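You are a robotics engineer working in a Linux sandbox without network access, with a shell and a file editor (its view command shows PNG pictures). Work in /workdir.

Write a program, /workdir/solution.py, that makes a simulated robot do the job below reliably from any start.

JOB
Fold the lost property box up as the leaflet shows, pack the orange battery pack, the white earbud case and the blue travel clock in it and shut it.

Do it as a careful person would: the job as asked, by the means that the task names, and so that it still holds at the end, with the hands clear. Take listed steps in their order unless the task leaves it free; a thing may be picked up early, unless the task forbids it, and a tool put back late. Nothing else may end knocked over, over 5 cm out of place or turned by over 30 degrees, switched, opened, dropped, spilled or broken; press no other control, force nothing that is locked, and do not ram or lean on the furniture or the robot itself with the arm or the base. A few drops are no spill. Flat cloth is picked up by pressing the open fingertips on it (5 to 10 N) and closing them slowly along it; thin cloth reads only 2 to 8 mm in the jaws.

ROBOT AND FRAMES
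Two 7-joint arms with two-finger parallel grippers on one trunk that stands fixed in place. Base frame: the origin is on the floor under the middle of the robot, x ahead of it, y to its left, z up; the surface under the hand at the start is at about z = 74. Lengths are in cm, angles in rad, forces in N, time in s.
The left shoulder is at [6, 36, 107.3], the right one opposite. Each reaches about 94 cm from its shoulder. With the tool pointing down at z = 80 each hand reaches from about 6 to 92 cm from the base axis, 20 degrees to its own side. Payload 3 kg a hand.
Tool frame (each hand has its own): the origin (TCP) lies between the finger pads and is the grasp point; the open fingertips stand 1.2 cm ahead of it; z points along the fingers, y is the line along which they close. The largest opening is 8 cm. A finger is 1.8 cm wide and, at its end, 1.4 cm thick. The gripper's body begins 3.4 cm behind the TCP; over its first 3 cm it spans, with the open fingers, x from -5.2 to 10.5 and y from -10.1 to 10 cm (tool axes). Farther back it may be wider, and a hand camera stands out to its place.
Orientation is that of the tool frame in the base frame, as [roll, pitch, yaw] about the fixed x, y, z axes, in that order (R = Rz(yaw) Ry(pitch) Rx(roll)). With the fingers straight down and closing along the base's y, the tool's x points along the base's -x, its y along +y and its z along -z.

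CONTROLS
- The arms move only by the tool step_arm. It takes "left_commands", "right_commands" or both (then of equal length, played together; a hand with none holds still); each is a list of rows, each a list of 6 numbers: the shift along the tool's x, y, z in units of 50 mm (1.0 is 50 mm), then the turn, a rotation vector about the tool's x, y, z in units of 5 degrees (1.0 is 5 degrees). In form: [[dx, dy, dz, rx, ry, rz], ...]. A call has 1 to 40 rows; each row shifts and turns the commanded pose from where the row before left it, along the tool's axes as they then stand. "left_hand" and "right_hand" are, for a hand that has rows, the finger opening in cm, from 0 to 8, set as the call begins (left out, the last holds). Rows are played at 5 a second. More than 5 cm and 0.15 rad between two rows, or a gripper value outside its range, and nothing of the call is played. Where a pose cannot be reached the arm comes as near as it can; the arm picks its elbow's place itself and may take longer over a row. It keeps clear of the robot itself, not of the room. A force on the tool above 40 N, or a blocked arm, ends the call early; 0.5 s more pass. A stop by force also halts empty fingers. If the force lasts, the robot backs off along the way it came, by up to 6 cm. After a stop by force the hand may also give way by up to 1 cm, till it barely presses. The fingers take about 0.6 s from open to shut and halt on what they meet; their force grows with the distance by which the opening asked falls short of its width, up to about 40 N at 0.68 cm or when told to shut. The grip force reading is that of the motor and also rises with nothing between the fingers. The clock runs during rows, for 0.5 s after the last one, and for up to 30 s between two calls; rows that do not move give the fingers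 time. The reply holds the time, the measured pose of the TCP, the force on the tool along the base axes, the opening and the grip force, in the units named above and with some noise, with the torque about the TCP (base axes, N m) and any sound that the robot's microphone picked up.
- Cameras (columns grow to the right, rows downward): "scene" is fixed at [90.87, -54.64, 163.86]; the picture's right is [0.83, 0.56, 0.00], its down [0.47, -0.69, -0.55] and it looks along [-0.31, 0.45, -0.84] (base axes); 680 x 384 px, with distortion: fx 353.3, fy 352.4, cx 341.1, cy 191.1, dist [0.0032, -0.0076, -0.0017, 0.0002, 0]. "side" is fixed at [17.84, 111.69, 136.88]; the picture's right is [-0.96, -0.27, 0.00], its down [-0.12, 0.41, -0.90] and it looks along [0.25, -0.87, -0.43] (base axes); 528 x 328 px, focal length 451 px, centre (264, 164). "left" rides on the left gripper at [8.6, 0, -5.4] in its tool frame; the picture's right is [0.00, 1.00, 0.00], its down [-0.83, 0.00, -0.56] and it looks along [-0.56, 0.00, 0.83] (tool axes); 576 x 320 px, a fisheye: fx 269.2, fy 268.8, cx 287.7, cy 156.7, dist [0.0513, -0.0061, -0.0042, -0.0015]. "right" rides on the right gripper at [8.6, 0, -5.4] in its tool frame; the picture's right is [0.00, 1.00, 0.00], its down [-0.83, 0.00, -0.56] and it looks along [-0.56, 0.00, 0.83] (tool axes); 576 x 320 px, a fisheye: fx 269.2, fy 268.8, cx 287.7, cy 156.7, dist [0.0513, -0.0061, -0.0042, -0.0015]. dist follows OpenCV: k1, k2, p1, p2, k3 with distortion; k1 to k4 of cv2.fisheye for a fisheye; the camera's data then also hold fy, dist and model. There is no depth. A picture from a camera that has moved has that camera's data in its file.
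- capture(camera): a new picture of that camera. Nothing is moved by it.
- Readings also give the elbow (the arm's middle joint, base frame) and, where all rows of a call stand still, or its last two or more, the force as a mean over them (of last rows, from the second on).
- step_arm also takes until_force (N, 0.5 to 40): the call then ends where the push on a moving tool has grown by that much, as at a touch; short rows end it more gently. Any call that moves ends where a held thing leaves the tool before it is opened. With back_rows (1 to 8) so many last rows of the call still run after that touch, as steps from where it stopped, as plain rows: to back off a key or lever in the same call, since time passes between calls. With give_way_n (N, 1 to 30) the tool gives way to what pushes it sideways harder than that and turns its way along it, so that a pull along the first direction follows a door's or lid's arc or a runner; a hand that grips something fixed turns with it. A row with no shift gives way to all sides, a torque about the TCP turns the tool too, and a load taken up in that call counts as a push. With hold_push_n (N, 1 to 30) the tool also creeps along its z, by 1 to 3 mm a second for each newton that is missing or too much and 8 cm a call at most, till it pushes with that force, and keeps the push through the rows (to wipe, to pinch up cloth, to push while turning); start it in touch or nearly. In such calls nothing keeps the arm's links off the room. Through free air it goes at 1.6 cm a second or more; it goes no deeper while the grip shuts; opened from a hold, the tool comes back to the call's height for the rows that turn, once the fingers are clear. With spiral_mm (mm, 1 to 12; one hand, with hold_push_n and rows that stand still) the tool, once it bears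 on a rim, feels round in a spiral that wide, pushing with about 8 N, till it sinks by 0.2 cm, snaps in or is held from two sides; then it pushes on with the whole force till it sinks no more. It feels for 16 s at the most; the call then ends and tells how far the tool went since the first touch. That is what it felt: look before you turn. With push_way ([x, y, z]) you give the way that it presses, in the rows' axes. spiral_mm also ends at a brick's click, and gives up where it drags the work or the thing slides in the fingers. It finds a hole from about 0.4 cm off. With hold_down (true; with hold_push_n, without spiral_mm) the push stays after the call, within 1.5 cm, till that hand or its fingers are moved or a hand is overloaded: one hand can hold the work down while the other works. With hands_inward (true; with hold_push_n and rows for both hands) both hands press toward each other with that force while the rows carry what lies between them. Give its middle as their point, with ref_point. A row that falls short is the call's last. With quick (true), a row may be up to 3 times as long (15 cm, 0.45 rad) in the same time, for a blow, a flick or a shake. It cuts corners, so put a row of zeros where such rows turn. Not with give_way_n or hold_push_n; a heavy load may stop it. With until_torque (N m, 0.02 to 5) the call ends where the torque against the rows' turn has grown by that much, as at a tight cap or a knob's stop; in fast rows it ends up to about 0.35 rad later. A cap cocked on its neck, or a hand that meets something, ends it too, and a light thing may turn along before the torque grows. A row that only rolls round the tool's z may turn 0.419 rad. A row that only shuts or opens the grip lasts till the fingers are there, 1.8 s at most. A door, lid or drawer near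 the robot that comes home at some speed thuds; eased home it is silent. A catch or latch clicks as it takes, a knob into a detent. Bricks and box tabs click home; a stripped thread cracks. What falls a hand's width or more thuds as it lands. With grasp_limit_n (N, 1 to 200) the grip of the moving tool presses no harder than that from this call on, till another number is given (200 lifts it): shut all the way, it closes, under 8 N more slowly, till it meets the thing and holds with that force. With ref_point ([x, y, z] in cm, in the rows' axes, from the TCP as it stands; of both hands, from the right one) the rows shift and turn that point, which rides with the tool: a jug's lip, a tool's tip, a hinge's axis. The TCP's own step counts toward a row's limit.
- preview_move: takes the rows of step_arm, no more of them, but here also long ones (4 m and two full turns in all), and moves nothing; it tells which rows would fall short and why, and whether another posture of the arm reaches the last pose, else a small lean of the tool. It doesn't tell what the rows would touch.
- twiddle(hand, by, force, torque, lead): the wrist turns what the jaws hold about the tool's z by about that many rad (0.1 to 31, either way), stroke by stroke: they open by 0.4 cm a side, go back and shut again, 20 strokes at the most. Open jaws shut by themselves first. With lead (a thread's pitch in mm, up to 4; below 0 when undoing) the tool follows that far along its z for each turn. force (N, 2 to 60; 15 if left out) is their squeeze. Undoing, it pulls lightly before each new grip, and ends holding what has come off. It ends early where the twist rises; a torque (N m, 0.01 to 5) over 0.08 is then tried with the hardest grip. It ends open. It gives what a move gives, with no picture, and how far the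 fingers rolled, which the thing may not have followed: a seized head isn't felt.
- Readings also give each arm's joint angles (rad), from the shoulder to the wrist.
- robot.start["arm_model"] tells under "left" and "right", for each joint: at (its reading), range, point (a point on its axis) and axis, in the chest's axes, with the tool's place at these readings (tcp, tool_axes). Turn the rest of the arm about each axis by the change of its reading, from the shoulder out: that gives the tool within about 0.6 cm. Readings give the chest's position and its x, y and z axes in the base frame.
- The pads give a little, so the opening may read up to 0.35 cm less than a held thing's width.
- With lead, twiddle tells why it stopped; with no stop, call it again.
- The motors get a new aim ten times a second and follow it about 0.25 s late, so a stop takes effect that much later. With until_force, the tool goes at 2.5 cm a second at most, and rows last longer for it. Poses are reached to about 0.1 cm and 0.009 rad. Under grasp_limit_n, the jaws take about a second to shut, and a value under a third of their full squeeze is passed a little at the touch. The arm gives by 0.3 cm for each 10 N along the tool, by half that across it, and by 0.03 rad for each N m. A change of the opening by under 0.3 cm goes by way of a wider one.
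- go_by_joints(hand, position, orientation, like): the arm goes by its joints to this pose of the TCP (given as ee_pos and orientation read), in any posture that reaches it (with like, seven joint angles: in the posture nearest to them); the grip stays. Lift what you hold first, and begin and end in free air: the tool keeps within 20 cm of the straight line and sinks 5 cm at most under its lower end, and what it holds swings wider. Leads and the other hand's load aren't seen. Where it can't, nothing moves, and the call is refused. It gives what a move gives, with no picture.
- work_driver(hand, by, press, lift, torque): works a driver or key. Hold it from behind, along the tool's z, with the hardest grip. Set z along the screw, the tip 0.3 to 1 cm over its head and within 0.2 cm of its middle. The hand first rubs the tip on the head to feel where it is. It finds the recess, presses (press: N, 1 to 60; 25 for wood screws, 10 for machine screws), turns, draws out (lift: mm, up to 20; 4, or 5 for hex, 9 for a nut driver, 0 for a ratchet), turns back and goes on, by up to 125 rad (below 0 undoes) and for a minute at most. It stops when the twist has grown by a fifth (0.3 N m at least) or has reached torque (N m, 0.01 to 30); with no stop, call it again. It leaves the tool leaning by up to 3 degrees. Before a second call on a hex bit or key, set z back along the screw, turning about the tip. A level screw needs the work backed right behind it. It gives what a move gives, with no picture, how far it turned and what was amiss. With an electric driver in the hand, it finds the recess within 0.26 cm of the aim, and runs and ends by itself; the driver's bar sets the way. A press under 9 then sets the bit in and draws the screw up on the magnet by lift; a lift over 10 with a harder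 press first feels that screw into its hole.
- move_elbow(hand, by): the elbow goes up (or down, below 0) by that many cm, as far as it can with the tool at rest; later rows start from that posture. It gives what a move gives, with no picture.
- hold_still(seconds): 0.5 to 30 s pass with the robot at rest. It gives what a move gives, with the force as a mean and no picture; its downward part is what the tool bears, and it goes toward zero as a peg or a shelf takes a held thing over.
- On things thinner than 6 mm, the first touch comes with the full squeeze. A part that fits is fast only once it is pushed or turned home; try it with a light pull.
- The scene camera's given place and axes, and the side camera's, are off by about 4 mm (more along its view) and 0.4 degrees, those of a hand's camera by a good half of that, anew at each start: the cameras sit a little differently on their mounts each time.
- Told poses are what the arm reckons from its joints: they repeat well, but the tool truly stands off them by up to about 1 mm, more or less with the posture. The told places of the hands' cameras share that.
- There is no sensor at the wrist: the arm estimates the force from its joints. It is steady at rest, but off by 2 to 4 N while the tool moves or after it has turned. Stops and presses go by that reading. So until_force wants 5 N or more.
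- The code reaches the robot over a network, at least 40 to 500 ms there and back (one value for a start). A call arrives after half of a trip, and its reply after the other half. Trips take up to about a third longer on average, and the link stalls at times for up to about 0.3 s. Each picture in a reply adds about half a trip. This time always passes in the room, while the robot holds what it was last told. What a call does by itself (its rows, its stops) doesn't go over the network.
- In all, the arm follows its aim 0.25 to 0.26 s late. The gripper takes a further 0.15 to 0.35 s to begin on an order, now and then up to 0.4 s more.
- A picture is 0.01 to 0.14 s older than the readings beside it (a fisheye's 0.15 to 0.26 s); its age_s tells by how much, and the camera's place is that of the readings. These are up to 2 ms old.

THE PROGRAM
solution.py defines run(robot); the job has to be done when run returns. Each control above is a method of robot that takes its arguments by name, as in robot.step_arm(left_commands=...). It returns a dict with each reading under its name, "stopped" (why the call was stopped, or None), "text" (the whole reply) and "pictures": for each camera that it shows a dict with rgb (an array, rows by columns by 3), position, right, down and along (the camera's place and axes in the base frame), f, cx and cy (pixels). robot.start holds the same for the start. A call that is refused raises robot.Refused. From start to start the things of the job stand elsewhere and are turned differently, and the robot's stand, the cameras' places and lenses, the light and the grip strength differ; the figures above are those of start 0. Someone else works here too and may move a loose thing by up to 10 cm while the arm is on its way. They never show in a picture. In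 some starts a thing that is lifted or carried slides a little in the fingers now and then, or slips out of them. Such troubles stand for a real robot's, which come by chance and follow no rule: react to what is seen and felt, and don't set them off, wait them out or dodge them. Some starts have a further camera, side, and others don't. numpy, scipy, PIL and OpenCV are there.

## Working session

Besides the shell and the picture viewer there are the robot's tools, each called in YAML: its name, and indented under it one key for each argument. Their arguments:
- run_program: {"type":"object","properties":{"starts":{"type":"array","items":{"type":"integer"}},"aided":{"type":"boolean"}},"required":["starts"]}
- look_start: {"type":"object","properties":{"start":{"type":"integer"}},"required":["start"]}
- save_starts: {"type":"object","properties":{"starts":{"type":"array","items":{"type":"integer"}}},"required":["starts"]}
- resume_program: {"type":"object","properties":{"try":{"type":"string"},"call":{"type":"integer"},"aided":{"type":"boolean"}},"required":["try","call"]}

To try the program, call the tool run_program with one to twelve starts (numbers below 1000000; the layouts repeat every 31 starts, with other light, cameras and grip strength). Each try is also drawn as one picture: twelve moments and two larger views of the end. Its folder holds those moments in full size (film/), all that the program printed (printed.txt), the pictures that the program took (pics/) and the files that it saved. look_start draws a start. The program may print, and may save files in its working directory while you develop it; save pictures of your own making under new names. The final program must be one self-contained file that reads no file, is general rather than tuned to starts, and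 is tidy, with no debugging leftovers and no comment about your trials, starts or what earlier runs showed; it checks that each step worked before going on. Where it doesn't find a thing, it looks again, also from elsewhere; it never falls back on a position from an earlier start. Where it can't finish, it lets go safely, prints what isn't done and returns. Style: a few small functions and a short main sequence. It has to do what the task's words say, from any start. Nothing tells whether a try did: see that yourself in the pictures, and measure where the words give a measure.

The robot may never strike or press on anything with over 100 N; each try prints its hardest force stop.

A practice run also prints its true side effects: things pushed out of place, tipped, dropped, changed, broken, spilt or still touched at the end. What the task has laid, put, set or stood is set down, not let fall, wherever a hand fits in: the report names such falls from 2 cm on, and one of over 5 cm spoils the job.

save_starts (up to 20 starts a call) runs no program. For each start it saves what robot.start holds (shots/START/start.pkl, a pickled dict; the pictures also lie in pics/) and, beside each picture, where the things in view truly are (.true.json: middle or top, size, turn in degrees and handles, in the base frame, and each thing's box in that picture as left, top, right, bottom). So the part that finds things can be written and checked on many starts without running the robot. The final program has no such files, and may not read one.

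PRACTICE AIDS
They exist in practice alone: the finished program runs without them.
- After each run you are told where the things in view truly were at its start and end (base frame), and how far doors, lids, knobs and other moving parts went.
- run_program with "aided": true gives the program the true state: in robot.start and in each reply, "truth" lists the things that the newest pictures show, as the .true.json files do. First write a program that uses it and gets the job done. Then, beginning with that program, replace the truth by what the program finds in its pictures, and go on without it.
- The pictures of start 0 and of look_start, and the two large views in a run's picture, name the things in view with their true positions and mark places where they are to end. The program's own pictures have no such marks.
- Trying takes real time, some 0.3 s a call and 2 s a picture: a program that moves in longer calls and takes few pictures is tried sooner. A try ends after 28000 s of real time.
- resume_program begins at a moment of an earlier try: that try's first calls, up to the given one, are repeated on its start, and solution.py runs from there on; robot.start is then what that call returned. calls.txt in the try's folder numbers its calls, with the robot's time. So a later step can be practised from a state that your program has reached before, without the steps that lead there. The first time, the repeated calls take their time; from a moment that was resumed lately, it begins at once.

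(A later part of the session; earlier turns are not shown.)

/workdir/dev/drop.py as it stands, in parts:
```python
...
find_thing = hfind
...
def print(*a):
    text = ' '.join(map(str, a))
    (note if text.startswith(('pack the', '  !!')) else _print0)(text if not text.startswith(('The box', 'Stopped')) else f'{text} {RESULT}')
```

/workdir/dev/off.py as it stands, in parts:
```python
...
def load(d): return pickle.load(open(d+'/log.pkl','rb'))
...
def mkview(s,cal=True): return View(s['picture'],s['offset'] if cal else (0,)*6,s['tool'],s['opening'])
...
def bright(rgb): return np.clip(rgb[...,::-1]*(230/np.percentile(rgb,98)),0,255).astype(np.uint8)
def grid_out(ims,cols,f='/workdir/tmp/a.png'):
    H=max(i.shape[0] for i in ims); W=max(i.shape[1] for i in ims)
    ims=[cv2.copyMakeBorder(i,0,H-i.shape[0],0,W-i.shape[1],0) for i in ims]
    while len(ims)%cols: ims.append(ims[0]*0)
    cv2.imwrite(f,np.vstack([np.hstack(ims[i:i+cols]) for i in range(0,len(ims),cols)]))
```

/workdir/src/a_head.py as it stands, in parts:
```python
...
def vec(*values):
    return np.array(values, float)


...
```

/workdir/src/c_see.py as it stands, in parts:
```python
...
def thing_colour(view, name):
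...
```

```bash
cd /workdir && cat src/e_main.py; cat dev/mk.py; cat dev/mkdrop.py; cat dev/dropsum.sh; cat dev/off.py
```

```text
# ---------------------------------------------------------------- what is known

TRAY = ['floor', 'near side', 'far side', 'front wall']
COVER = ['back wall', 'lid', 'flap', 'near wing', 'far wing']
PACKING = {'orange battery pack': (0, -5.0), 'white earbud case': (4.5, 1.7), 'blue travel clock': (-4.6, 1.8)}


class Job:
    """The table, the box and the things as they were last seen."""

    def __init__(self, robot):
        self.arms = Arms(robot)
        self.offsets = {hand: np.zeros(6) for hand in HANDS}
        self.angles, self.trusted, self.things = {}, list(PANELS), {}
        self.box = self.edge = self.free = self.views = None

    def take(self, hand):
        return take(self.arms, hand, self.offsets[hand])

    def take_both(self, poses):
        for hand in HANDS:
            self.arms.untwist(hand, 1.6)
        self.arms.both({hand: [self.arms.raised(hand, 15)] for hand in HANDS})
        self.arms.both({hand: [pose] for hand, pose in poses.items()}, grip=8)
        self.views = [self.take(hand) for hand in HANDS]
        for hand in HANDS:
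            self.arms.untwist(hand)
        return self.views

    def look(self, middle=-5):
        """Finds the box anew with the cameras of both hands."""
        for height in (31, 42, 36):
            box = self.box
            try:
                self.take_both({box.front: camera_over(box, -6, middle + 17, height),
                                box.back: camera_over(box, -6, middle - 17, height)})
            except Trouble as trouble:
                print(f'looking for the box: {trouble}')
                self.arms.back_off()
                continue
            found, share = fit_box(self.views, box, self.angles, self.trusted)
            if share < 0.7:
                guess = search_box(self.views, self.angles, box.course + np.arange(-40, 41, 4))
                found, share = max((found, share), fit_box(self.views, guess, self.angles, self.trusted), key=lambda fit: fit[1])
            if share > 0.4:
                self.box = found
                return
        raise Unfinished('the box is not to be seen')

    def measure(self, ranges):
        self.angles.update(fit_creases(self.views, self.box, self.angles, ranges))

    def angle(self, name, least=0, most=110):
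        self.measure({name: (least, most)})
        return self.angles[name]

    def lid_swing(self, share=1.0):
        """The back wall's angle and that share of the lid's."""
        self.measure({'back wall': (0, 90), 'lid': (0, 100)})
        return self.angles['back wall'] + self.angles['lid'] * share

    def achieve(self, what, act, done, middle=-5, tries=3):
        """Acts and looks until the look shows that it is done. `act` is told how often it has failed."""
        for n in range(tries):
            try:
                act(n)
            except Trouble as trouble:
                print(f'{what}: {trouble}')
                self.arms.back_off()
            self.look(middle)
            if done():
                return
        raise Unfinished(f'could not {what}')


def survey(job):
    """Finds the blank, the table's edge, the free places on the table and the things."""
    views = []
    for x, y, h in ((37, 28, 48), (54, 22, 42), (46, 36, 44), (44, 16, 50)):
        views += job.take_both({hand: camera_over(BASE, x, y * SIDE[hand], h) for hand in HANDS})
        if len(views) > 2:
            fits = [fit_box(views, search_box(views, {}, course + np.arange(-60, 61, 4)), {}, job.trusted) for course in (90, 270)]
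            job.box, share = max(fits, key=lambda fit: fit[1])
            if share > 0.5:
                break
    else:
        raise Unfinished('the flat box is not to be seen')
    job.edge = find_edge(views[:2], job.box)
    job.free = free_table(views, job.box, job.edge)
    for name in THINGS:
        misfit, middle, course = spot(job, views, name)
        if misfit < 4:
            job.things[name] = Frame(middle, course)


def calibrate(job):
    """Learns how each hand's camera sits on its mount from three views of the flat blank."""
    box = job.box
    places = [{box.front: (u, 12 + turn / 12, h, 15, 180 - turn), box.back: (u, -24 - turn / 12, h, 15, 180 + turn)}
              for u, h, turn in ((-5, 34, 0), (0, 24, 45), (-2, 30, 85))]
    pairs = [job.take_both({hand: camera_over(box, *place) for hand, place in both.items()}) for both in places]
    for hand, views in zip(HANDS, zip(*pairs)):
        if fit_box(views, box, {}, job.trusted, calibrate=True)[1] > 0.7:
            job.offsets[hand] = views[0].offset


# ---------------------------------------------------------------- the things

def spot(job, views, name):
    return min((find_thing(view, name, (job.edge - 2, job.edge + 55), (-80, 80)) for view in views), key=lambda match: match[0])


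def nearer_hand(point):
    return 'left' if point[1] > 0 else 'right'


def look_at_thing(job, hand, name, point, height=27):
    away = point - shoulder(hand)
    beyond = max(0, np.linalg.norm(away) - 68)
    x, y, _ = point - unit(away) * beyond - X * 6
    job.arms.go(hand, job.arms.raised(hand, 15))
    job.arms.go(hand, camera_over(BASE, x, y, height, max(-10, 15 - 1.5 * beyond)), grip=8)
    misfit, middle, course = find_thing(job.take(hand), name, point[0] + vec(-18, 18), point[1] + vec(-18, 18))
    where_left = misfit < 7 and name in job.things and np.linalg.norm(middle - job.things[name].origin) < 8
    return Frame(middle, course) if misfit < 2 or where_left else None


def locate(job, name):
    """Looks for the thing where it was last seen and then all over the table. Returns the hand over it."""
    places = [job.things[name].origin] if name in job.things else []
    places += [BASE.point(job.edge + x, y) for y in (-36, -12, 36, 12, -58, 58) for x in (10, 28)]
    for place in places:
        hand = nearer_hand(place)
        job.arms.aside(*[other for other in HANDS if other != hand])
        for _ in range(4):
            thing = look_at_thing(job, hand, name, place)
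            if thing is None:
                break
            job.things[name], moved, place = thing, np.linalg.norm(thing.origin - place), thing.origin
            if moved < 2.5:
                return hand
    raise Unfinished(f'the {name} is not to be seen')


def outline(job, name):
    length, width, _ = THINGS[name]
    return job.things[name].place(rim(strip(width / 2, -length / 2, length / 2))[0])


def obstacles(job, name):
    """Points of the box's walls and of the other things, each with the room that a finger needs beside them."""
    card = job.box.place(np.vstack([points for points, _, _ in folded(job.angles).values()]))
    return [(card[card[:, 2] > TABLE + 1], 2.8)] + [(outline(job, other), 2.1) for other in job.things if other != name]


def clearance(job, name, shift=0):
    """How far the thing would be from all obstacles and the table's edge after that shift."""
    thing, (length, width, _) = job.things[name], THINGS[name]
    middle, points = thing.origin + shift, np.vstack([points for points, _ in obstacles(job, name)])
    across, along, _ = abs((points - middle) @ thing.axes).T
    return min(np.maximum(across - width / 2, along - length / 2).min(), middle[0] - job.edge)


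def best_grip(job, name):
    """The camera's heading, the span and the gap beside the fingers of the grip that leaves them most room."""
    thing, (length, width, _) = job.things[name], THINGS[name]

    def gap(cam, span):
        frame, room = Frame(thing.origin, cam), 1.6
        for points, finger in obstacles(job, name):
            across, along, _ = abs((points - frame.origin) @ frame.axes).T
            room = across[along < 1.4].min(initial=span / 2 + finger + room) - span / 2 - finger
        return room

    course = wrap(thing.course, 180, 90 if length == width else 180)
    grips = [(course, width)] + [(wrap(course + 90, 180, 180), length)] * (length < 7)
    cam, span = max(grips, key=lambda grip: min(0.6, gap(*grip)))
    return cam, span, gap(cam, span)


def draw_closer(arms, hand, middle, height):
    """Draws a thing that lies far out toward the shoulder, under the tip of a leaning hand."""
    away, distance = unit(middle - shoulder(hand)), np.linalg.norm(middle - shoulder(hand))

    def toe(out, h):
        lean = np.interp(out, [REACH, FARTHEST], [12, 38])
        return BASE.pose(*(shoulder(hand) + away * out)[:2], h, heading(away), *(-lean * away[:2]), TOE)

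    out = min(distance, FARTHEST)
    end = REACH - (distance - out)
    arms.go(hand, toe(end - 10, 16), toe(end, 9), toe(out, height + 2), toe(out, height + 0.6), grip=0)
    arms.go(hand, toe(out, height - 0.25), step=0.1, pressing=True)
    arms.go(hand, toe(end, height - 0.25), step=0.3, pressing=True)
    arms.go(hand, toe(end, 9), toe(end - 10, 16))


def draw_clear(job, hand, name):
    """Draws the thing into the open under a fingertip, which also lays it flat if it leans on a wall."""
    arms, middle = job.arms, job.things[name].origin
    ways = [vec(cos(angle), sin(angle), 0) for angle in range(0, 360, 15)]
    way = max(ways, key=lambda way: sum(clearance(job, name, way * length) for length in (1, 2, 3, 4)))
    cam = wrap(heading(way), 180, 180)
    arms.go(hand, leaning_in(hand, middle + Z * 11, cam), leaning_in(hand, middle + Z * 8, cam), grip=0)
    if arms.go(hand, leaning_in(hand, middle + Z * 1.2, cam), step=0.3, until_force=6):
        arms.go(hand, arms.shifted(hand, way * 4), step=0.25, slack=6, hold_push_n=6)
    arms.go(hand, arms.raised(hand, 12))


def tip_over(job, hand, name, cam):
    """Lets go of a thing that stands on its narrow side and pushes it flat, toward the side with more room."""
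    arms, frame = job.arms, Frame(job.things[name].origin, cam)
    side = max((-1, 1), key=lambda side: clearance(job, name, frame.axes[:, 0] * side * 3))
    above, *push = [leaning_in(hand, frame.point(u * side, 0, h), cam) for u, h in ((-3, 8), (-3, 3.3), (1, 3.3), (1, 10))]
    let_go(arms, hand)
    arms.go(hand, above, grip=0)
    arms.go(hand, *push, step=1)


def pick(job, name):
    """Grips the thing, as low as the walls of the box let the hand come. Returns the hand and the grip's frame."""
    arms, hand = job.arms, locate(job, name)
    if np.linalg.norm(job.things[name].origin - shoulder(hand)) > REACH + 3.5:
        draw_closer(arms, hand, job.things[name].origin, THINGS[name][2])
        hand = locate(job, name)
    middle, (cam, span, gap) = job.things[name].origin, best_grip(job, name)
    if gap < 0 or clearance(job, name) < 0.5:
        draw_clear(job, hand, name)
        raise Trouble(f'the {name} had to be drawn clear first')
    opening = min(7.6, span + 2 * max(0.35, gap))
    arms.go(hand, leaning_in(hand, middle + Z * 9, cam), leaning_in(hand, middle + Z * 5.8, cam), grip=opening)
    if arms.go(hand, leaning_in(hand, middle + Z * 0.35, cam), step=0.4, until_force=12):
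        if arms.pose(hand)[0][2] > TABLE + 1.3 + TIP[2]:
            raise Trouble(f'the fingers met something beside the {name}')
        arms.go(hand, arms.shifted(hand, Z * 0.2))
    width = arms.grip(hand, 0, grasp_limit_n=30)
    if abs(width - THINGS[name][2]) < 0.5:
        tip_over(job, hand, name, cam)
        raise Trouble(f'the {name} had to be laid flat first')
    if abs(width - span) > 0.6:
        raise Trouble(f'the {name} is not gripped where it was seen')
    return hand, Frame(middle, cam)


def move_thing(job, name, goal_of, high, low):
    """Carries the thing to the frame that `goal_of` gives for the hand, or else puts it back.

    The heights are those of the fingertips on the way and as they let go.
    """
    def over(frame, h):
        p, R = turned(grip, held.origin, Z, wrap(frame.course - held.course))
        return vec(*(p + frame.origin - held.origin)[:2], TABLE + TIP[2] + h), R

    def set_down(frame, h):
        arms.go(hand, over(frame, 3.6), holding=True)
        arms.go(hand, over(frame, h), step=0.3, holding=True, until_force=12)
        arms.grip(hand, arms.width(hand) + 0.9, grasp_limit_n=200)
        arms.go(hand, arms.raised(hand, 12))

    arms = job.arms
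    hand, held = pick(job, name)
    grip, width, goal = arms.aim[hand], arms.width(hand), goal_of(hand)
    try:
        arms.go(hand, arms.shifted(hand, Z * 2), step=0.5)
        arms.go(hand, over(held, high), over(goal, high), step=2, holding=True)
        if arms.width(hand) < THINGS[name][1] - 1:
            raise Trouble(f'the {name} has slipped out')
        set_down(goal, low)
    except Trouble:
        if abs(arms.width(hand) - width) < 0.5:
            arms.go(hand, arms.raised(hand, high + TIP[2]), over(held, high))
            set_down(held, 0.45)
        raise
    finally:
        job.things[name] = Frame(arms.pose(hand)[0], job.things[name].course + goal.course - held.course)


def work_place(job):
    """Where the blank is folded: its near side stands out over the table's edge."""
    mirror = job.box.mirror
    return Frame((job.edge + 10, -mirror * (1 + (job.edge - 35) / 4)), 90 * mirror)


def work_area(job):
    """For each cell of the table, how far it is from all that the box and the fingers will sweep."""
    goal, swept = work_place(job), 0
    for share in np.linspace(0, 1, 9):
        swept = swept | footprint(job.box.toward(goal, share), folded({}), PLAN)
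    u, v, _ = np.moveaxis((PLAN - goal.origin) @ goal.axes, 2, 0)
    swept |= (u < 14) & (v > -35) & (v < 38) | (u < 18) & (v > -15) & (v < 38)
    return cv2.distanceTransform(1 - swept, cv2.DIST_L2, 5) / PLAN_DENSITY


def parking_place(job, hand, name):
    """The nearest free place outside the work area, with room for the fingers and the hand above them."""
    def widened(cells, x, y):
        return cv2.dilate(cells.astype(np.uint8), np.ones((x * PLAN_DENSITY, y * PLAN_DENSITY), np.uint8)) > 0

    taken, clutter = ~job.free | (work_area(job) < 0.5), ~job.free & (PLAN[..., 0] > job.edge + 35)
    for other, thing in job.things.items():
        distance = np.linalg.norm(PLAN - thing.origin, axis=2)
        taken |= (distance < THINGS[other][0] / 2 + 1) & (other != name)
        clutter &= distance > 8
    reach = np.linalg.norm(PLAN - shoulder(hand), axis=2)
    cost = np.linalg.norm(PLAN - job.things[name].origin, axis=2) + 5 * np.maximum(0, reach - REACH)
    cost[widened(taken, 10, 9) | widened(clutter, 8, 22) | (reach > REACH + 3)] = np.inf
    if np.isinf(cost.min()):
        raise Unfinished(f'there is no free place for the {name}')
    return Frame(PLAN.reshape(-1, 3)[cost.argmin()], 180)


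def in_the_way(job, name):
    cells = np.round((outline(job, name) - PLAN[0, 0])[:, :2] * PLAN_DENSITY).astype(int)
    return work_area(job)[cells[:, 0], cells[:, 1]].min() < 0.1


def clear_the_table(job):
    for name in THINGS:
        if name not in job.things:
            locate(job, name)
    for name in THINGS:
        for _ in range(5):
            if not in_the_way(job, name):
                break
            try:
                move_thing(job, name, lambda hand: parking_place(job, hand, name), 3.9, 0.45)
            except Trouble as trouble:
                print(f'moving the {name} aside: {trouble}')
                job.arms.back_off()
                locate(job, name)
        else:
            raise Unfinished(f'could not move the {name} aside')


def is_packed(job, name):
    place = job.box.point(*PACKING[name])
    matches = [find_thing(view, name, place[0] + vec(-9, 9), place[1] + vec(-9, 9), 0.2) for view in job.views]
    return any(misfit < 3 and np.linalg.norm(middle - place) < 1.6 for misfit, middle, _ in matches)


def pack(job):
    def place(_):
        return Frame(job.box.point(*PACKING[name]), heading(-job.box.axes[:, 0]))

    def act(_):
        laid[name] = False
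        move_thing(job, name, place, 7, 1)
        laid[name] = True

    def done():
        return laid.get(name) and is_packed(job, name)

    laid = {}
    slide_box(job, job.edge + 11, 2)
    for name in 2 * list(PACKING):
        if not done():
            job.achieve(f'pack the {name}', act, done, 0, 8)


# ---------------------------------------------------------------- the steps of the leaflet

def to_work_place(job):
    def is_there():
        return job.box.near(goal, 2, 2) and abs(job.box.origin[0] - goal.origin[0]) < 0.7

    goal = work_place(job)
    if not is_there():
        job.achieve('slide the blank to the edge', lambda _: drag(job.arms, job.box, goal, job.edge), is_there, tries=8)


def bring_blank(job):
    job.look()
    to_work_place(job)
    calibrate(job)
    job.look()


def slide_box(job, x, y):
    goal = Frame((x, y * job.box.mirror), 90 * job.box.mirror)

    def act(_):
        job.arms.aside(job.box.back)
        pinch_front(job.arms, job.box)
        carry_box(job.arms, job.box.front, job.box, goal)
        let_go(job.arms, job.box.front)
        job.box = goal

    if not job.box.near(goal, 0.8, 2):
        job.achieve('slide the box', act, lambda: job.box.near(goal, 0.8, 2))


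def fold_sides(job):
    def lift(n):
        if n > 0:
            to_work_place(job)
        start_far_side(job.arms, job.box, 4 * n)

    def fold(n):
        overhanging = side < 0 and job.angles.get(name, 0) < 20
        if n > 0 and overhanging:
            to_work_place(job)
        fold_side(job.arms, job.box, side, 160 + 4 * n, overhanging)
        job.angles[name] = 90

    job.trusted = ['front wall', 'inner wall'] + COVER
    job.achieve('lift the far side', lift, lambda: job.angle('far side') > 5)
    for side in SIDES:
        name = f'{SIDES[side]} side'
        job.achieve(f'fold the {name} up', fold, lambda: job.angle(name) > 84)


def fold_ears(job):
    for side, end, over, least in ((1, -1, 163, 85), (-1, -1, 163, 85), (-1, 1, 147, 76), (1, 1, 147, 76)):
        name = f'{SIDES[side]} {ENDS[end]} ear'
        job.angles[name] = 90
        job.achieve(f'fold the {name} in', lambda n: fold_ear(job.arms, job.box, side, end, over + 5 * n),
                    lambda: job.angle(name) > least)


def fold_front(job):
    def act(_):
        job.arms.aside(job.box.front)
        pinch_side(job.arms, job.box.back, job.box, 1, -1)
        raise_front_wall(job.arms, job.box)
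        roll_inner_wall(job.arms, job.box)
        let_go(job.arms, job.box.back)
        job.arms.aside(job.box.back)
        press_tabs_home(job.arms, job.box, both_tabs)

    both_tabs = job.arms.clicks + 2
    job.trusted = TRAY + COVER
    job.angles.update({name: 90 for name in PANELS if name not in COVER + ['floor']})
    job.achieve('roll the front wall over', act, lambda: job.arms.clicks >= both_tabs)


def to_lid_place(job):
    """Slides the tray to where both hands can work the lid, with the near wing out over the table's edge."""
    slide_box(job, job.edge + 10, np.interp(job.edge, [35, 45, 55], [26, 18, 14]))


def fold_back(job):
    def rise():
        return job.lid_swing(LID / (LID + WALL))

    def raise_wall(_):
        to_lid_place(job)
        raise_back_wall(job.arms, job.box)
        job.angles['back wall'] = 30

    def fold(n):
        if n > 0 and rise() < 18:
            job.achieve('raise the back wall', raise_wall, lambda: rise() > 18, -12)
        fold_flap(job.arms, job.box, rise())
        job.angles.update({'back wall': 0, 'lid': 1, 'flap': 68})

    job.trusted = TRAY
    job.achieve('raise the back wall', raise_wall, lambda: rise() > 18, -12)
    job.achieve('fold the flap', fold, lambda: job.angle('flap') > 55, -12)


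def fold_wings(job):
    def fold(n):
        to_lid_place(job)
        if side > 0 and job.angles.get(name, 0) < 30:
            start_far_wing(job.arms, job.box, 4 * n)
            job.look(-12)
        fold_wing(job.arms, job.box, side, 160 + 4 * n)
        job.angles[name] = 90

    for side in SIDES:
        name = f'{SIDES[side]} wing'
        job.achieve(f'fold the {name} up', fold, lambda: job.angle(name) > 86, -12)


def shut(job):
    def resting_swing():
        job.arms.wait(6)
        job.look(0)
        return job.lid_swing()

    def close(n):
        arms, swing = job.arms, resting_swing() if n else 2
        if swing < 75:
            slide_box(job, min(job.edge + 14, 66), 17)
            lift_lid(arms, job.box, max(2, swing))
        else:
            take_up_lid(arms, job.box)
        tuck_flap(arms, job.box)
        job.angles.update({'back wall': 88, 'lid': 88, 'flap': 90})

    def is_down(least):
        return job.lid_swing() >= least and max(sticking_out(view, job.box, job.angles) for view in job.views) < 0.02

    job.achieve('close the lid', close, lambda: is_down(168), 0)
    job.achieve('press the lid shut', lambda _: press_lid(job.arms, job.box), lambda: is_down(178), 0)


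STEPS = [
    ('finding the box and the things', survey),
    ('making room', clear_the_table),
    ('bringing the blank to the edge', bring_blank),
    ('the sides', fold_sides),
    ('the ears', fold_ears),
    ('the front wall', fold_front),
    ('the back wall and the flap', fold_back),
    ('the wings', fold_wings),
    ('packing', pack),
    ('shutting the lid', shut),
]


def run(robot):
    job = Job(robot)
    for n, (_, step) in enumerate(STEPS):
        try:
            step(job)
        except Exception as reason:
            print(f'Stopped: {reason}. Not done: ' + ', '.join(what for what, _ in STEPS[n:]) + '.')
            job.arms.back_off()
            return
    print('The box is folded, packed and shut.')
"""mk.py [subst=1] [stop=99] [resume=RUN:STEP] [final=1] -> solution.py"""
import sys,glob,pickle,base64,py_compile,numpy as np
o=dict(a.split('=') for a in sys.argv[1:])
core=''.join(open(f'/workdir/src/{n}.py').read() for n in ('a_head','b_arms','c_see','d_steps','e_main'))
if 'final' not in o:
    res=None
    if 'resume' in o:
        r,st=o['resume'].split(':'); d=glob.glob(f'/workdir/runs/{r}*')[0]
        n,k,state=pickle.load(open(f'{d}/state_{st}.pkl','rb'))
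        if int(st)>1: state['free']=None
        res=(n,k,base64.b64encode(pickle.dumps(state)).decode()); print('resume',d,'call',n)
    core+=open('/workdir/dev/hook.py').read().replace('SUBST_FLAG',o.get('subst','0')).replace('RESUME_DATA',repr(res)).replace('STOP_AT',o.get('stop','99'))
open('/workdir/solution.py','w').write(core); py_compile.compile('/workdir/solution.py',doraise=True)
"""mkdrop.py SPEC [mk args]: hook build whose packing step drops the things on the walls"""
import sys,subprocess,py_compile
subprocess.run(['python3','/workdir/dev/mk.py']+sys.argv[2:],check=True)
open('/workdir/solution.py','a').write(open('/workdir/dev/drop.py').read().replace('DROP_SPEC',sys.argv[1]))
py_compile.compile('/workdir/solution.py',doraise=True)
for d in /workdir/runs/$1*; do echo "== $(basename $d)"; grep -h "^DROP\|  OK in\|Stopped" $d/detail.txt | sed 's/ call [0-9]*//; s/ yaw=[-0-9]*//; s/  */ /g; s/^DROP //' | awk '/^ OK/{printf " =>%s\n",$3; next}{printf "%s",$0}' ; echo; done
import sys,json,glob,pickle,time
exec(''.join(open(f'/workdir/src/{n}.py').read() for n in ('a_head','b_arms','c_see','d_steps','e_main')))
np.set_printoptions(precision=2,suppress=True,linewidth=200,legacy='1.25')
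EDGES=[35,50,45,35,45,45,45,45,40,45,40,45,45,45,40,45,50,40,55,40,50,45,40,50,40,50,45,50,40,40,45]
def load(d): return pickle.load(open(d+'/log.pkl','rb'))
def startno(d): return int(d.split('start')[-1].split('_')[0])
def mkview(s,cal=True): return View(s['picture'],s['offset'] if cal else (0,)*6,s['tool'],s['opening'])
def tbox(s):
    b=s['truth']['lost property box']; return Frame(b['centre'],b['yaw']-90)
def tangles(s):
    near,far=('right','left')[::tbox(s).mirror]; out={}
    for name in PANELS:
        t=s['truth'].get('lost property box '+name.replace('near',near).replace('far',far).replace('flap','lid flap').replace('wing','lid wing'))
        if t: out[name]=t['now']
    return out
def bright(rgb): return np.clip(rgb[...,::-1]*(230/np.percentile(rgb,98)),0,255).astype(np.uint8)
def grid_out(ims,cols,f='/workdir/tmp/a.png'):
    H=max(i.shape[0] for i in ims); W=max(i.shape[1] for i in ims)
    ims=[cv2.copyMakeBorder(i,0,H-i.shape[0],0,W-i.shape[1],0) for i in ims]
    while len(ims)%cols: ims.append(ims[0]*0)
    cv2.imwrite(f,np.vstack([np.hstack(ims[i:i+cols]) for i in range(0,len(ims),cols)]))
```

```bash
cd /workdir && cat dev/drop.py; cat dev/hook.py; ls runs | tail -12; sh dev/dropsum.sh 065; cat runs/065_start156/printed.txt | tail -30
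```

```text
# ======================= drop rig =======================
import random
DROPS = DROP_SPEC
def thing_truth(job, name):
    t = TRUTH.get(name); b = true_box() or job.box
    return t and f"{(vec(*t['centre']) - b.origin) @ b.axes} yaw={wrap(t['yaw'] - b.course, 0, 180):.0f}"
_find = find_thing
LASTFIT = [0]
def hfind(*a):
    r = _find(*a); LASTFIT[0] = r[0]; return r
find_thing = hfind
_clear = draw_clear
def hclear(job, hand, name):
    a = thing_truth(job, name); b0 = true_box()
    note(f'    drag: misfit {LASTFIT[0]:.1f} clear {clearance(job, name):.1f} gap {best_grip(job, name)[2]:.1f} from {a}')
    _clear(job, hand, name)
    note(f'      to {thing_truth(job, name)} box moved {(true_box().origin - b0.origin) @ b0.axes}')
draw_clear = hclear
def drop_pack(job):
    rng = random.Random(int(job.box.origin[0] * 1000))
    def place(_):
        return Frame(job.box.point(*PACKING[name]), heading(-job.box.axes[:, 0]))
    def act(n):
        laid[name] = False; tries[0] = n + 1
        move_thing(job, name, place, 7, 1)
        laid[name] = True
    def done():
        return laid.get(name) and is_packed(job, name)
    laid, tries, arms = {}, [0], job.arms
    for name in PACKING:
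        spots = DROPS[name[0]] if isinstance(DROPS, dict) else None
        for k in range(len(spots) if spots is not None else DROPS):
            slide_box(job, job.edge + 11, 2)
            zone = rng.choice(['flap', 'ears', 'front'])
            u, v = spots[k] if spots else (rng.uniform(-1, 6), rng.uniform(*{'flap': (-34.5, -28), 'ears': (-11.5, -4.5), 'front': (5, 11.5)}[zone]))
            for _ in range(4):
                try:
                    hand, held = pick(job, name); break
                except Trouble as e:
                    note('  (rig)', e); arms.back_off(); job.look(0)
            else: raise Unfinished('rig pick')
            while job.box.point(u, v)[1] * SIDE[hand] < -15:
                u, v = rng.uniform(-1, 6), rng.uniform(*rng.choice([(-11.5, -4.5), (5, 11.5)]))
            grip, goal = arms.aim[hand], Frame(job.box.point(u, v), heading(-job.box.axes[:, 0]) + rng.uniform(-8, 8))
            def over(frame, h):
                p, R = turned(grip, held.origin, Z, wrap(frame.course - held.course))
                return vec(*(p + frame.origin - held.origin)[:2], TABLE + TIP[2] + h), R
            arms.go(hand, over(held, 7), over(goal, 7), step=2)
            arms.grip(hand, 7.5)
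            job.things[name] = Frame(arms.pose(hand)[0], job.things[name].course + goal.course - held.course)
            arms.back_off(); job.look(0)
            head = f'DROP {name[:5]} at ({u:.1f},{v:.1f}) call {COUNT[0]} -> {thing_truth(job, name)}'
            note(head)
            try:
                job.achieve(f'pack the {name}', act, done, 0, 8)
            except Unfinished:
                _print(head, 'FAILED'); raise
            note(f'  OK in {tries[0]} tries: {thing_truth(job, name)}'); RESULT.append(tries[0])
        if not done(): job.achieve(f'pack the {name}', act, done, 0, 8)
    for name in PACKING:
        if not done(): job.achieve(f'pack the {name}', act, done, 0, 8)
RESULT = []
STEPS[8] = ('packing', drop_pack)
_print0 = print
def print(*a):
    text = ' '.join(map(str, a))
    (note if text.startswith(('pack the', '  !!')) else _print0)(text if not text.startswith(('The box', 'Stopped')) else f'{text} {RESULT}')


# ======================= development hook =======================
import pickle, traceback, base64, time, atexit
np.set_printoptions(precision=2, suppress=True, linewidth=200)
SUBST = SUBST_FLAG
RESUME = RESUME_DATA
_print = print
DETAIL = []
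def note(*a): DETAIL.append(' '.join(map(str, a)))
def print(*a):
    note(*a); _print(*a)
LOG, SHOTS, TRUTH, COUNT = [], [], {}, [RESUME[0] if RESUME else 0]
_call, _take, _look, _measure, _locate, _packed = Arms.call, Job.take, Job.look, Job.measure, locate, is_packed
def where():
    skip = ('call', 'hcall', 'play', 'go', 'both', 'grip', 'press', '<lambda>', '<module>', 'where', 'achieve', 'run', 'hrun', 'htake', 'hlook', 'take', 'wait', '<listcomp>', 'hlocate', 'take_both')
    return '/'.join(f.name for f in traceback.extract_stack() if 'solution' in f.filename and f.name not in skip)
def hcall(self, name, **a):
    COUNT[0] += 1
    r = _call(self, name, **a)
    LOG.append((COUNT[0], where(), name, a, {k: v for k, v in r.items() if k not in ('pictures', 'text')}))
    TRUTH.update({x['name']: x for x in r.get('truth') or []})
    extra = [l for l in r['text'].split('\n') if l and not l.startswith(('time', 'left_', 'right_', 'chest', 'left joints allow', 'right joints allow')) and 'stops so far' not in l and 'as much as was asked' not in l]
    if extra and name != 'capture':
        (note if 'left the tool' in extra[0] or extra == ['heard: click, click'] else print)(f'  !![{COUNT[0]}] {where()}:', ' | '.join(extra)[:150])
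    return r
Arms.call = hcall
def htake(self, hand):
    TRUTH_BEFORE = None
    v = _take(self, hand)
    SHOTS.append(dict(n=COUNT[0], tag=where(), hand=hand, picture=v.data, tool=self.arms.pose(hand), opening=self.arms.width(hand), offset=self.offsets[hand].copy(),
                      truth=dict(TRUTH), angles=dict(self.angles), trusted=list(self.trusted), edge=self.edge, box=self.box and (self.box.origin, self.box.course)))
    return v
Job.take = htake
def true_box():
    b = TRUTH.get('lost property box')
    return b and Frame(b['centre'], b['yaw'] - 90)
def true_angles(box):
    near, far = ('right', 'left')[::box.mirror]
    out = {}
    for name in PANELS:
        t = TRUTH.get('lost property box ' + name.replace('near', near).replace('far', far).replace('flap', 'lid flap').replace('wing', 'lid wing'))
        if t: out[name] = t['now']
    return out
def short(n): return ''.join(w[0] for w in n.split()).upper() if ' ' in n else n
LASTA = {}
def hlook(self, middle=-5):
    _look(self, middle)
    t = true_box()
    if t:
        A = true_angles(t); ch = {n: a for n, a in A.items() if abs(a - LASTA.get(n, 0)) > 2}; LASTA.update(ch)
        d = (self.box.origin - t.origin) @ t.axes
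        note(f'[{COUNT[0]}] {where()} box={t.origin[:2]},{wrap(t.course):.0f} err={d[:2]},{wrap(self.box.course - t.course):.1f}', *[f'{short(n)}={a:.0f}' for n, a in ch.items()])
        if SUBST and not self.box.near(t, 0.3, 1.5): self.box = t
        if SUBST: self.angles.update(A)
    else:
        note(f'[{COUNT[0]}] {where()} box={self.box.origin[:2]},{wrap(self.box.course):.1f}')
Job.look = hlook
def hmeasure(self, ranges):
    _measure(self, ranges)
    t = true_box(); A = true_angles(t) if t else {}
    note('   ', *[f'{n}: {self.angles[n]}' + (f' ({A[n]:.0f})' if n in A else '') for n in ranges],
         *([np.array([sticking_out(v, self.box, self.angles) for v in self.views]) * 100] if self.angles.get('lid', 0) > 50 else []))
Job.measure = hmeasure
def hlocate(job, name):
    hand = _locate(job, name); t = TRUTH.get(name); f = job.things[name]
    note(f'[{COUNT[0]}] {name[:5]} at {f.origin[:2]},{f.course:.0f}', *([f"err={f.origin[:2] - t['centre'][:2]},{wrap(f.course - t['yaw'], 0, 90):.0f}"] if t else []))
    return hand
locate = hlocate
def hpacked(job, name):
    got = _packed(job, name); t = TRUTH.get(name)
    if t:
        p = (vec(*t['centre']) - job.box.origin) @ job.box.axes; true = bool(np.all(abs(p[:2]) < 8) and p[2] < 4)
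        note(f'   {name[:5]} packed: seen {got} true {true} {p}')
        if SUBST: return true
    return got
is_packed = hpacked
_run = run
def run(robot):
    global STEPS
    def wrapped(n, step):
        def hrun(job):
            if RESUME and n < RESUME[1]: return
            if RESUME and n == RESUME[1]:
                job.__dict__.update(pickle.loads(base64.b64decode(RESUME[2])))
                job.box = Frame(*job.box); job.things = {k: Frame(*v) for k, v in job.things.items()}
            state = {k: v for k, v in job.__dict__.items() if k not in ('arms', 'views')}
            if job.box:
                state.update(box=(job.box.origin, job.box.course), things={k: (v.origin, v.course) for k, v in job.things.items()})
                pickle.dump((COUNT[0], n, state), open(f'state_{n}.pkl', 'wb'))
            if n >= STOP_AT: raise SystemExit
            step(job)
            if n == 0: note('edge', job.edge, 'box', job.box.origin[:2], round(job.box.course), {k[:5]: v.origin[:2] for k, v in job.things.items()})
        return hrun
    STEPS = [(what, wrapped(n, step)) for n, (what, step) in enumerate(STEPS)]
    if 'left_ee_pos' not in robot.start:
        robot.start = robot.hold_still(seconds=0.5); COUNT[0] += 1
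    TRUTH.update({x['name']: x for x in robot.start.get('truth') or []})
    try:
        _run(robot)
    except SystemExit:
        pass
    finally:
        pickle.dump((LOG, SHOTS), open('log.pkl', 'wb'))
        open('detail.txt', 'w').write('\n'.join(DETAIL) + '\n')
062_start170
063_start157
064_start127
064_start136
064_start142
064_start150
064_start156
065_start127
065_start136
065_start142
065_start150
065_start156
== 065_start127
orang at (5.2,-32.7) -> [ 7.3 -35. 1. ] =>2
orang at (3.2,-34.4) -> [ 3.4 -34.4 1. ] =>3
orang at (0.3,7.4) -> [0.2 5.8 2.3]Stopped: could not pack the orange battery pack. Not done: packing, shutting the lid. [2, 3]
== 065_start136
orang at (6.0,5.6) -> [5.8 5.7 6.3] =>3
orang at (5.1,8.3) -> [ 6.1 14.8 1. ] =>1
orang at (3.0,-9.1) -> [ 2.3 -9.5 1.2] =>3
white at (5.3,5.4) -> [5.1 5.3 1.3] =>3
white at (0.3,-10.7) -> [ 0. -10.9 1.3]Stopped: the white earbud case is not to be seen. Not done: packing, shutting the lid. [3, 1, 3, 3]
== 065_start142
orang at (-0.8,7.6) -> [-0.1 5.9 2.3]Stopped: could not pack the orange battery pack. Not done: packing, shutting the lid. []
== 065_start150
orang at (4.5,-7.5) -> [ 3.4 -6.5 1.2] =>2
orang at (0.4,6.7) -> [-0.3 5.7 2.3]Stopped: could not pack the orange battery pack. Not done: packing, shutting the lid. [2]
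== 065_start156
orang at (0.4,-5.9) -> [ 0.6 -5.9 1.2] =>2
orang at (2.1,-5.4) -> [ 1.9 -5.4 1.2] =>2
orang at (2.1,-6.3) -> [ 2.5 -6. 1.2] =>2
white at (1.0,5.5) -> [0. 5.4 1.3] =>1
white at (5.7,-8.6) -> [ 0.8 -11.2 2.4]Stopped: the white earbud case is not to be seen. Not done: packing, shutting the lid. [2, 2, 2, 1]
DROP white at (5.7,-8.6) call 647 -> [  0.8 -11.2   2.4] yaw=-15 FAILED
Stopped: the white earbud case is not to be seen. Not done: packing, shutting the lid. [2, 2, 2, 1]
```

```bash
cd /workdir; diff <(cat src_bak_v2/{a_head,b_arms,c_see,d_steps,e_main}.py) <(cat src/{a_head,b_arms,c_see,d_steps,e_main}.py)
```

```text
261c261,262
<             for move in (lambda: self.grip(hand, max(2.5, self.width(hand) + 0.9), grasp_limit_n=200),
---
>             opening = max(2.5, self.width(hand) + 0.9) if self.width(hand) > 0.04 else 0
>             for move in (lambda: self.grip(hand, opening, grasp_limit_n=200),
678a680,685
> def tip_back(arms, hand, up):
>     arms.play({hand: up[::-1]}, until_force=20)
>     if np.linalg.norm(arms.aim[hand][0] - up[0][0]) > 0.6:
>         raise Trouble('the wall has slipped in the fingers')
> 
> 
803c810
<     arms.play({holder: up[::-1]})
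---
>     tip_back(arms, holder, up)
887c894
<     arms.play({box.front: up[::-1]})
---
>     tip_back(arms, box.front, up)
1102c1109,1110
<     return Frame(middle, course) if misfit < 2 else None
---
>     where_left = misfit < 7 and name in job.things and np.linalg.norm(middle - job.things[name].origin) < 8
>     return Frame(middle, course) if misfit < 2 or where_left else None
1126a1135,1148
> def obstacles(job, name):
>     """Points of the box's walls and of the other things, each with the room that a finger needs beside them."""
>     card = job.box.place(np.vstack([points for points, _, _ in folded(job.angles).values()]))
>     return [(card[card[:, 2] > TABLE + 1], 2.8)] + [(outline(job, other), 2.1) for other in job.things if other != name]
> 
> 
> def clearance(job, name, shift=0):
>     """How far the thing would be from all obstacles and the table's edge after that shift."""
>     thing, (length, width, _) = job.things[name], THINGS[name]
>     middle, points = thing.origin + shift, np.vstack([points for points, _ in obstacles(job, name)])
>     across, along, _ = abs((points - middle) @ thing.axes).T
>     return min(np.maximum(across - width / 2, along - length / 2).min(), middle[0] - job.edge)
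> 
> 
1128c1150
<     """The camera's heading, the span and the opening of the grip that leaves the fingers most room."""
---
>     """The camera's heading, the span and the gap beside the fingers of the grip that leaves them most room."""
1130,1131d1151
<     card = job.box.place(np.vstack([points for points, _, _ in folded(job.angles).values()]))
<     obstacles = [(card[card[:, 2] > TABLE + 1], 2.8)] + [(outline(job, other), 2.1) for other in job.things if other != name]
1135c1155
<         for points, finger in obstacles:
---
>         for points, finger in obstacles(job, name):
1143c1163
<     return cam, span, min(7.6, span + 2 * max(0.35, gap(cam, span)))
---
>     return cam, span, gap(cam, span)
1161a1182,1203
> def draw_clear(job, hand, name):
>     """Draws the thing into the open under a fingertip, which also lays it flat if it leans on a wall."""
>     arms, middle = job.arms, job.things[name].origin
>     ways = [vec(cos(angle), sin(angle), 0) for angle in range(0, 360, 15)]
>     way = max(ways, key=lambda way: sum(clearance(job, name, way * length) for length in (1, 2, 3, 4)))
>     cam = wrap(heading(way), 180, 180)
>     arms.go(hand, leaning_in(hand, middle + Z * 11, cam), leaning_in(hand, middle + Z * 8, cam), grip=0)
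>     if arms.go(hand, leaning_in(hand, middle + Z * 1.2, cam), step=0.3, until_force=6):
>         arms.go(hand, arms.shifted(hand, way * 4), step=0.25, slack=6, hold_push_n=6)
>     arms.go(hand, arms.raised(hand, 12))
> 
> 
> def tip_over(job, hand, name, cam):
>     """Lets go of a thing that stands on its narrow side and pushes it flat, toward the side with more room."""
>     arms, frame = job.arms, Frame(job.things[name].origin, cam)
>     side = max((-1, 1), key=lambda side: clearance(job, name, frame.axes[:, 0] * side * 3))
>     above, *push = [leaning_in(hand, frame.point(u * side, 0, h), cam) for u, h in ((-3, 8), (-3, 3.3), (1, 3.3), (1, 10))]
>     let_go(arms, hand)
>     arms.go(hand, above, grip=0)
>     arms.go(hand, *push, step=1)
> 
> 
1168c1210,1214
<     middle, (cam, span, opening) = job.things[name].origin, best_grip(job, name)
---
>     middle, (cam, span, gap) = job.things[name].origin, best_grip(job, name)
>     if gap < 0 or clearance(job, name) < 0.5:
>         draw_clear(job, hand, name)
>         raise Trouble(f'the {name} had to be drawn clear first')
>     opening = min(7.6, span + 2 * max(0.35, gap))
1174c1220,1224
<     if abs(arms.grip(hand, 0, grasp_limit_n=30) - span) > 0.6:
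---
>     width = arms.grip(hand, 0, grasp_limit_n=30)
>     if abs(width - THINGS[name][2]) < 0.5:
>         tip_over(job, hand, name, cam)
>         raise Trouble(f'the {name} had to be laid flat first')
>     if abs(width - span) > 0.6:
1189,1190c1239,1240
<         arms.go(hand, over(frame, 3.6))
<         arms.go(hand, over(frame, h), step=0.3, until_force=12)
---
>         arms.go(hand, over(frame, 3.6), holding=True)
>         arms.go(hand, over(frame, h), step=0.3, holding=True, until_force=12)
1278a1329,1337
>     def act(_):
>         laid[name] = False
>         move_thing(job, name, place, 7, 1)
>         laid[name] = True
> 
>     def done():
>         return laid.get(name) and is_packed(job, name)
> 
>     laid = {}
1281,1282c1340,1341
<         if not is_packed(job, name):
<             job.achieve(f'pack the {name}', lambda _: move_thing(job, name, place, 7, 1), lambda: is_packed(job, name), 0, 5)
---
>         if not done():
>             job.achieve(f'pack the {name}', act, done, 0, 8)
```

```bash
cd /workdir && cat > tmp/w1.py <<'EOF'
exec(open('/workdir/dev/off.py').read())
ims=[]
for d in ('runs/065_start156','runs/065_start136'):
    LOG,SHOTS=load(d)
    idx=[i for i,s in enumerate(SHOTS) if 'look_at_thing' in s['tag']]
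    # first of the last run of look_at_thing
    j=idx[-1]
    while j-1 in idx: j-=1
    print(d,j,[ (SHOTS[k]['n'],SHOTS[k]['hand']) for k in range(j-2,j+3)])
    for k in (j-2,j-1,j):
        s=SHOTS[k]; v=mkview(s)
        t=s['truth']['white earbud case']
        p=vec(*t['centre'])
        r=find_thing(v,'white earbud case',p[0]+vec(-18,18),p[1]+vec(-18,18))
        print(k,s['tag'],p,r)
        im=bright(s['picture']['rgb']).copy()
        m=thing_colour(v,'white earbud case').astype(np.uint8)*255
        ims+= [im,np.dstack([m]*3)]
grid_out(ims,4)
EOF
python3 tmp/w1.py
```

```text
runs/065_start156 91 [(644, 'left'), (646, 'right'), (652, 'right'), (657, 'right'), (662, 'right')]
89 drop_pack/look [61.9 -9.3 76.4] (2.6861055374145506, array([ 62.01, -12.12,  74.  ]), 72.89727020263672)
90 drop_pack/look [61.9 -9.3 76.4] (2.8260334014892576, array([62.71, -8.76, 74.  ]), 78.69007110595703)
91 drop_pack/act/move_thing/pick/locate/look_at_thing [61.9 -9.3 76.4] (inf, None, None)
runs/065_start136 105 [(726, 'left'), (728, 'right'), (733, 'left'), (738, 'right'), (743, 'right')]
103 drop_pack/look [55.9  8.8 75.3] (4.800000000000001, array([57.3,  8.9, 74. ]), 90.0)
104 drop_pack/look [55.9  8.8 75.3] (2.8000000000000003, array([55.8,  9.8, 74. ]), 180.0)
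105 drop_pack/act/move_thing/pick/locate/look_at_thing [55.9  8.8 75.3] (inf, None, None)
```

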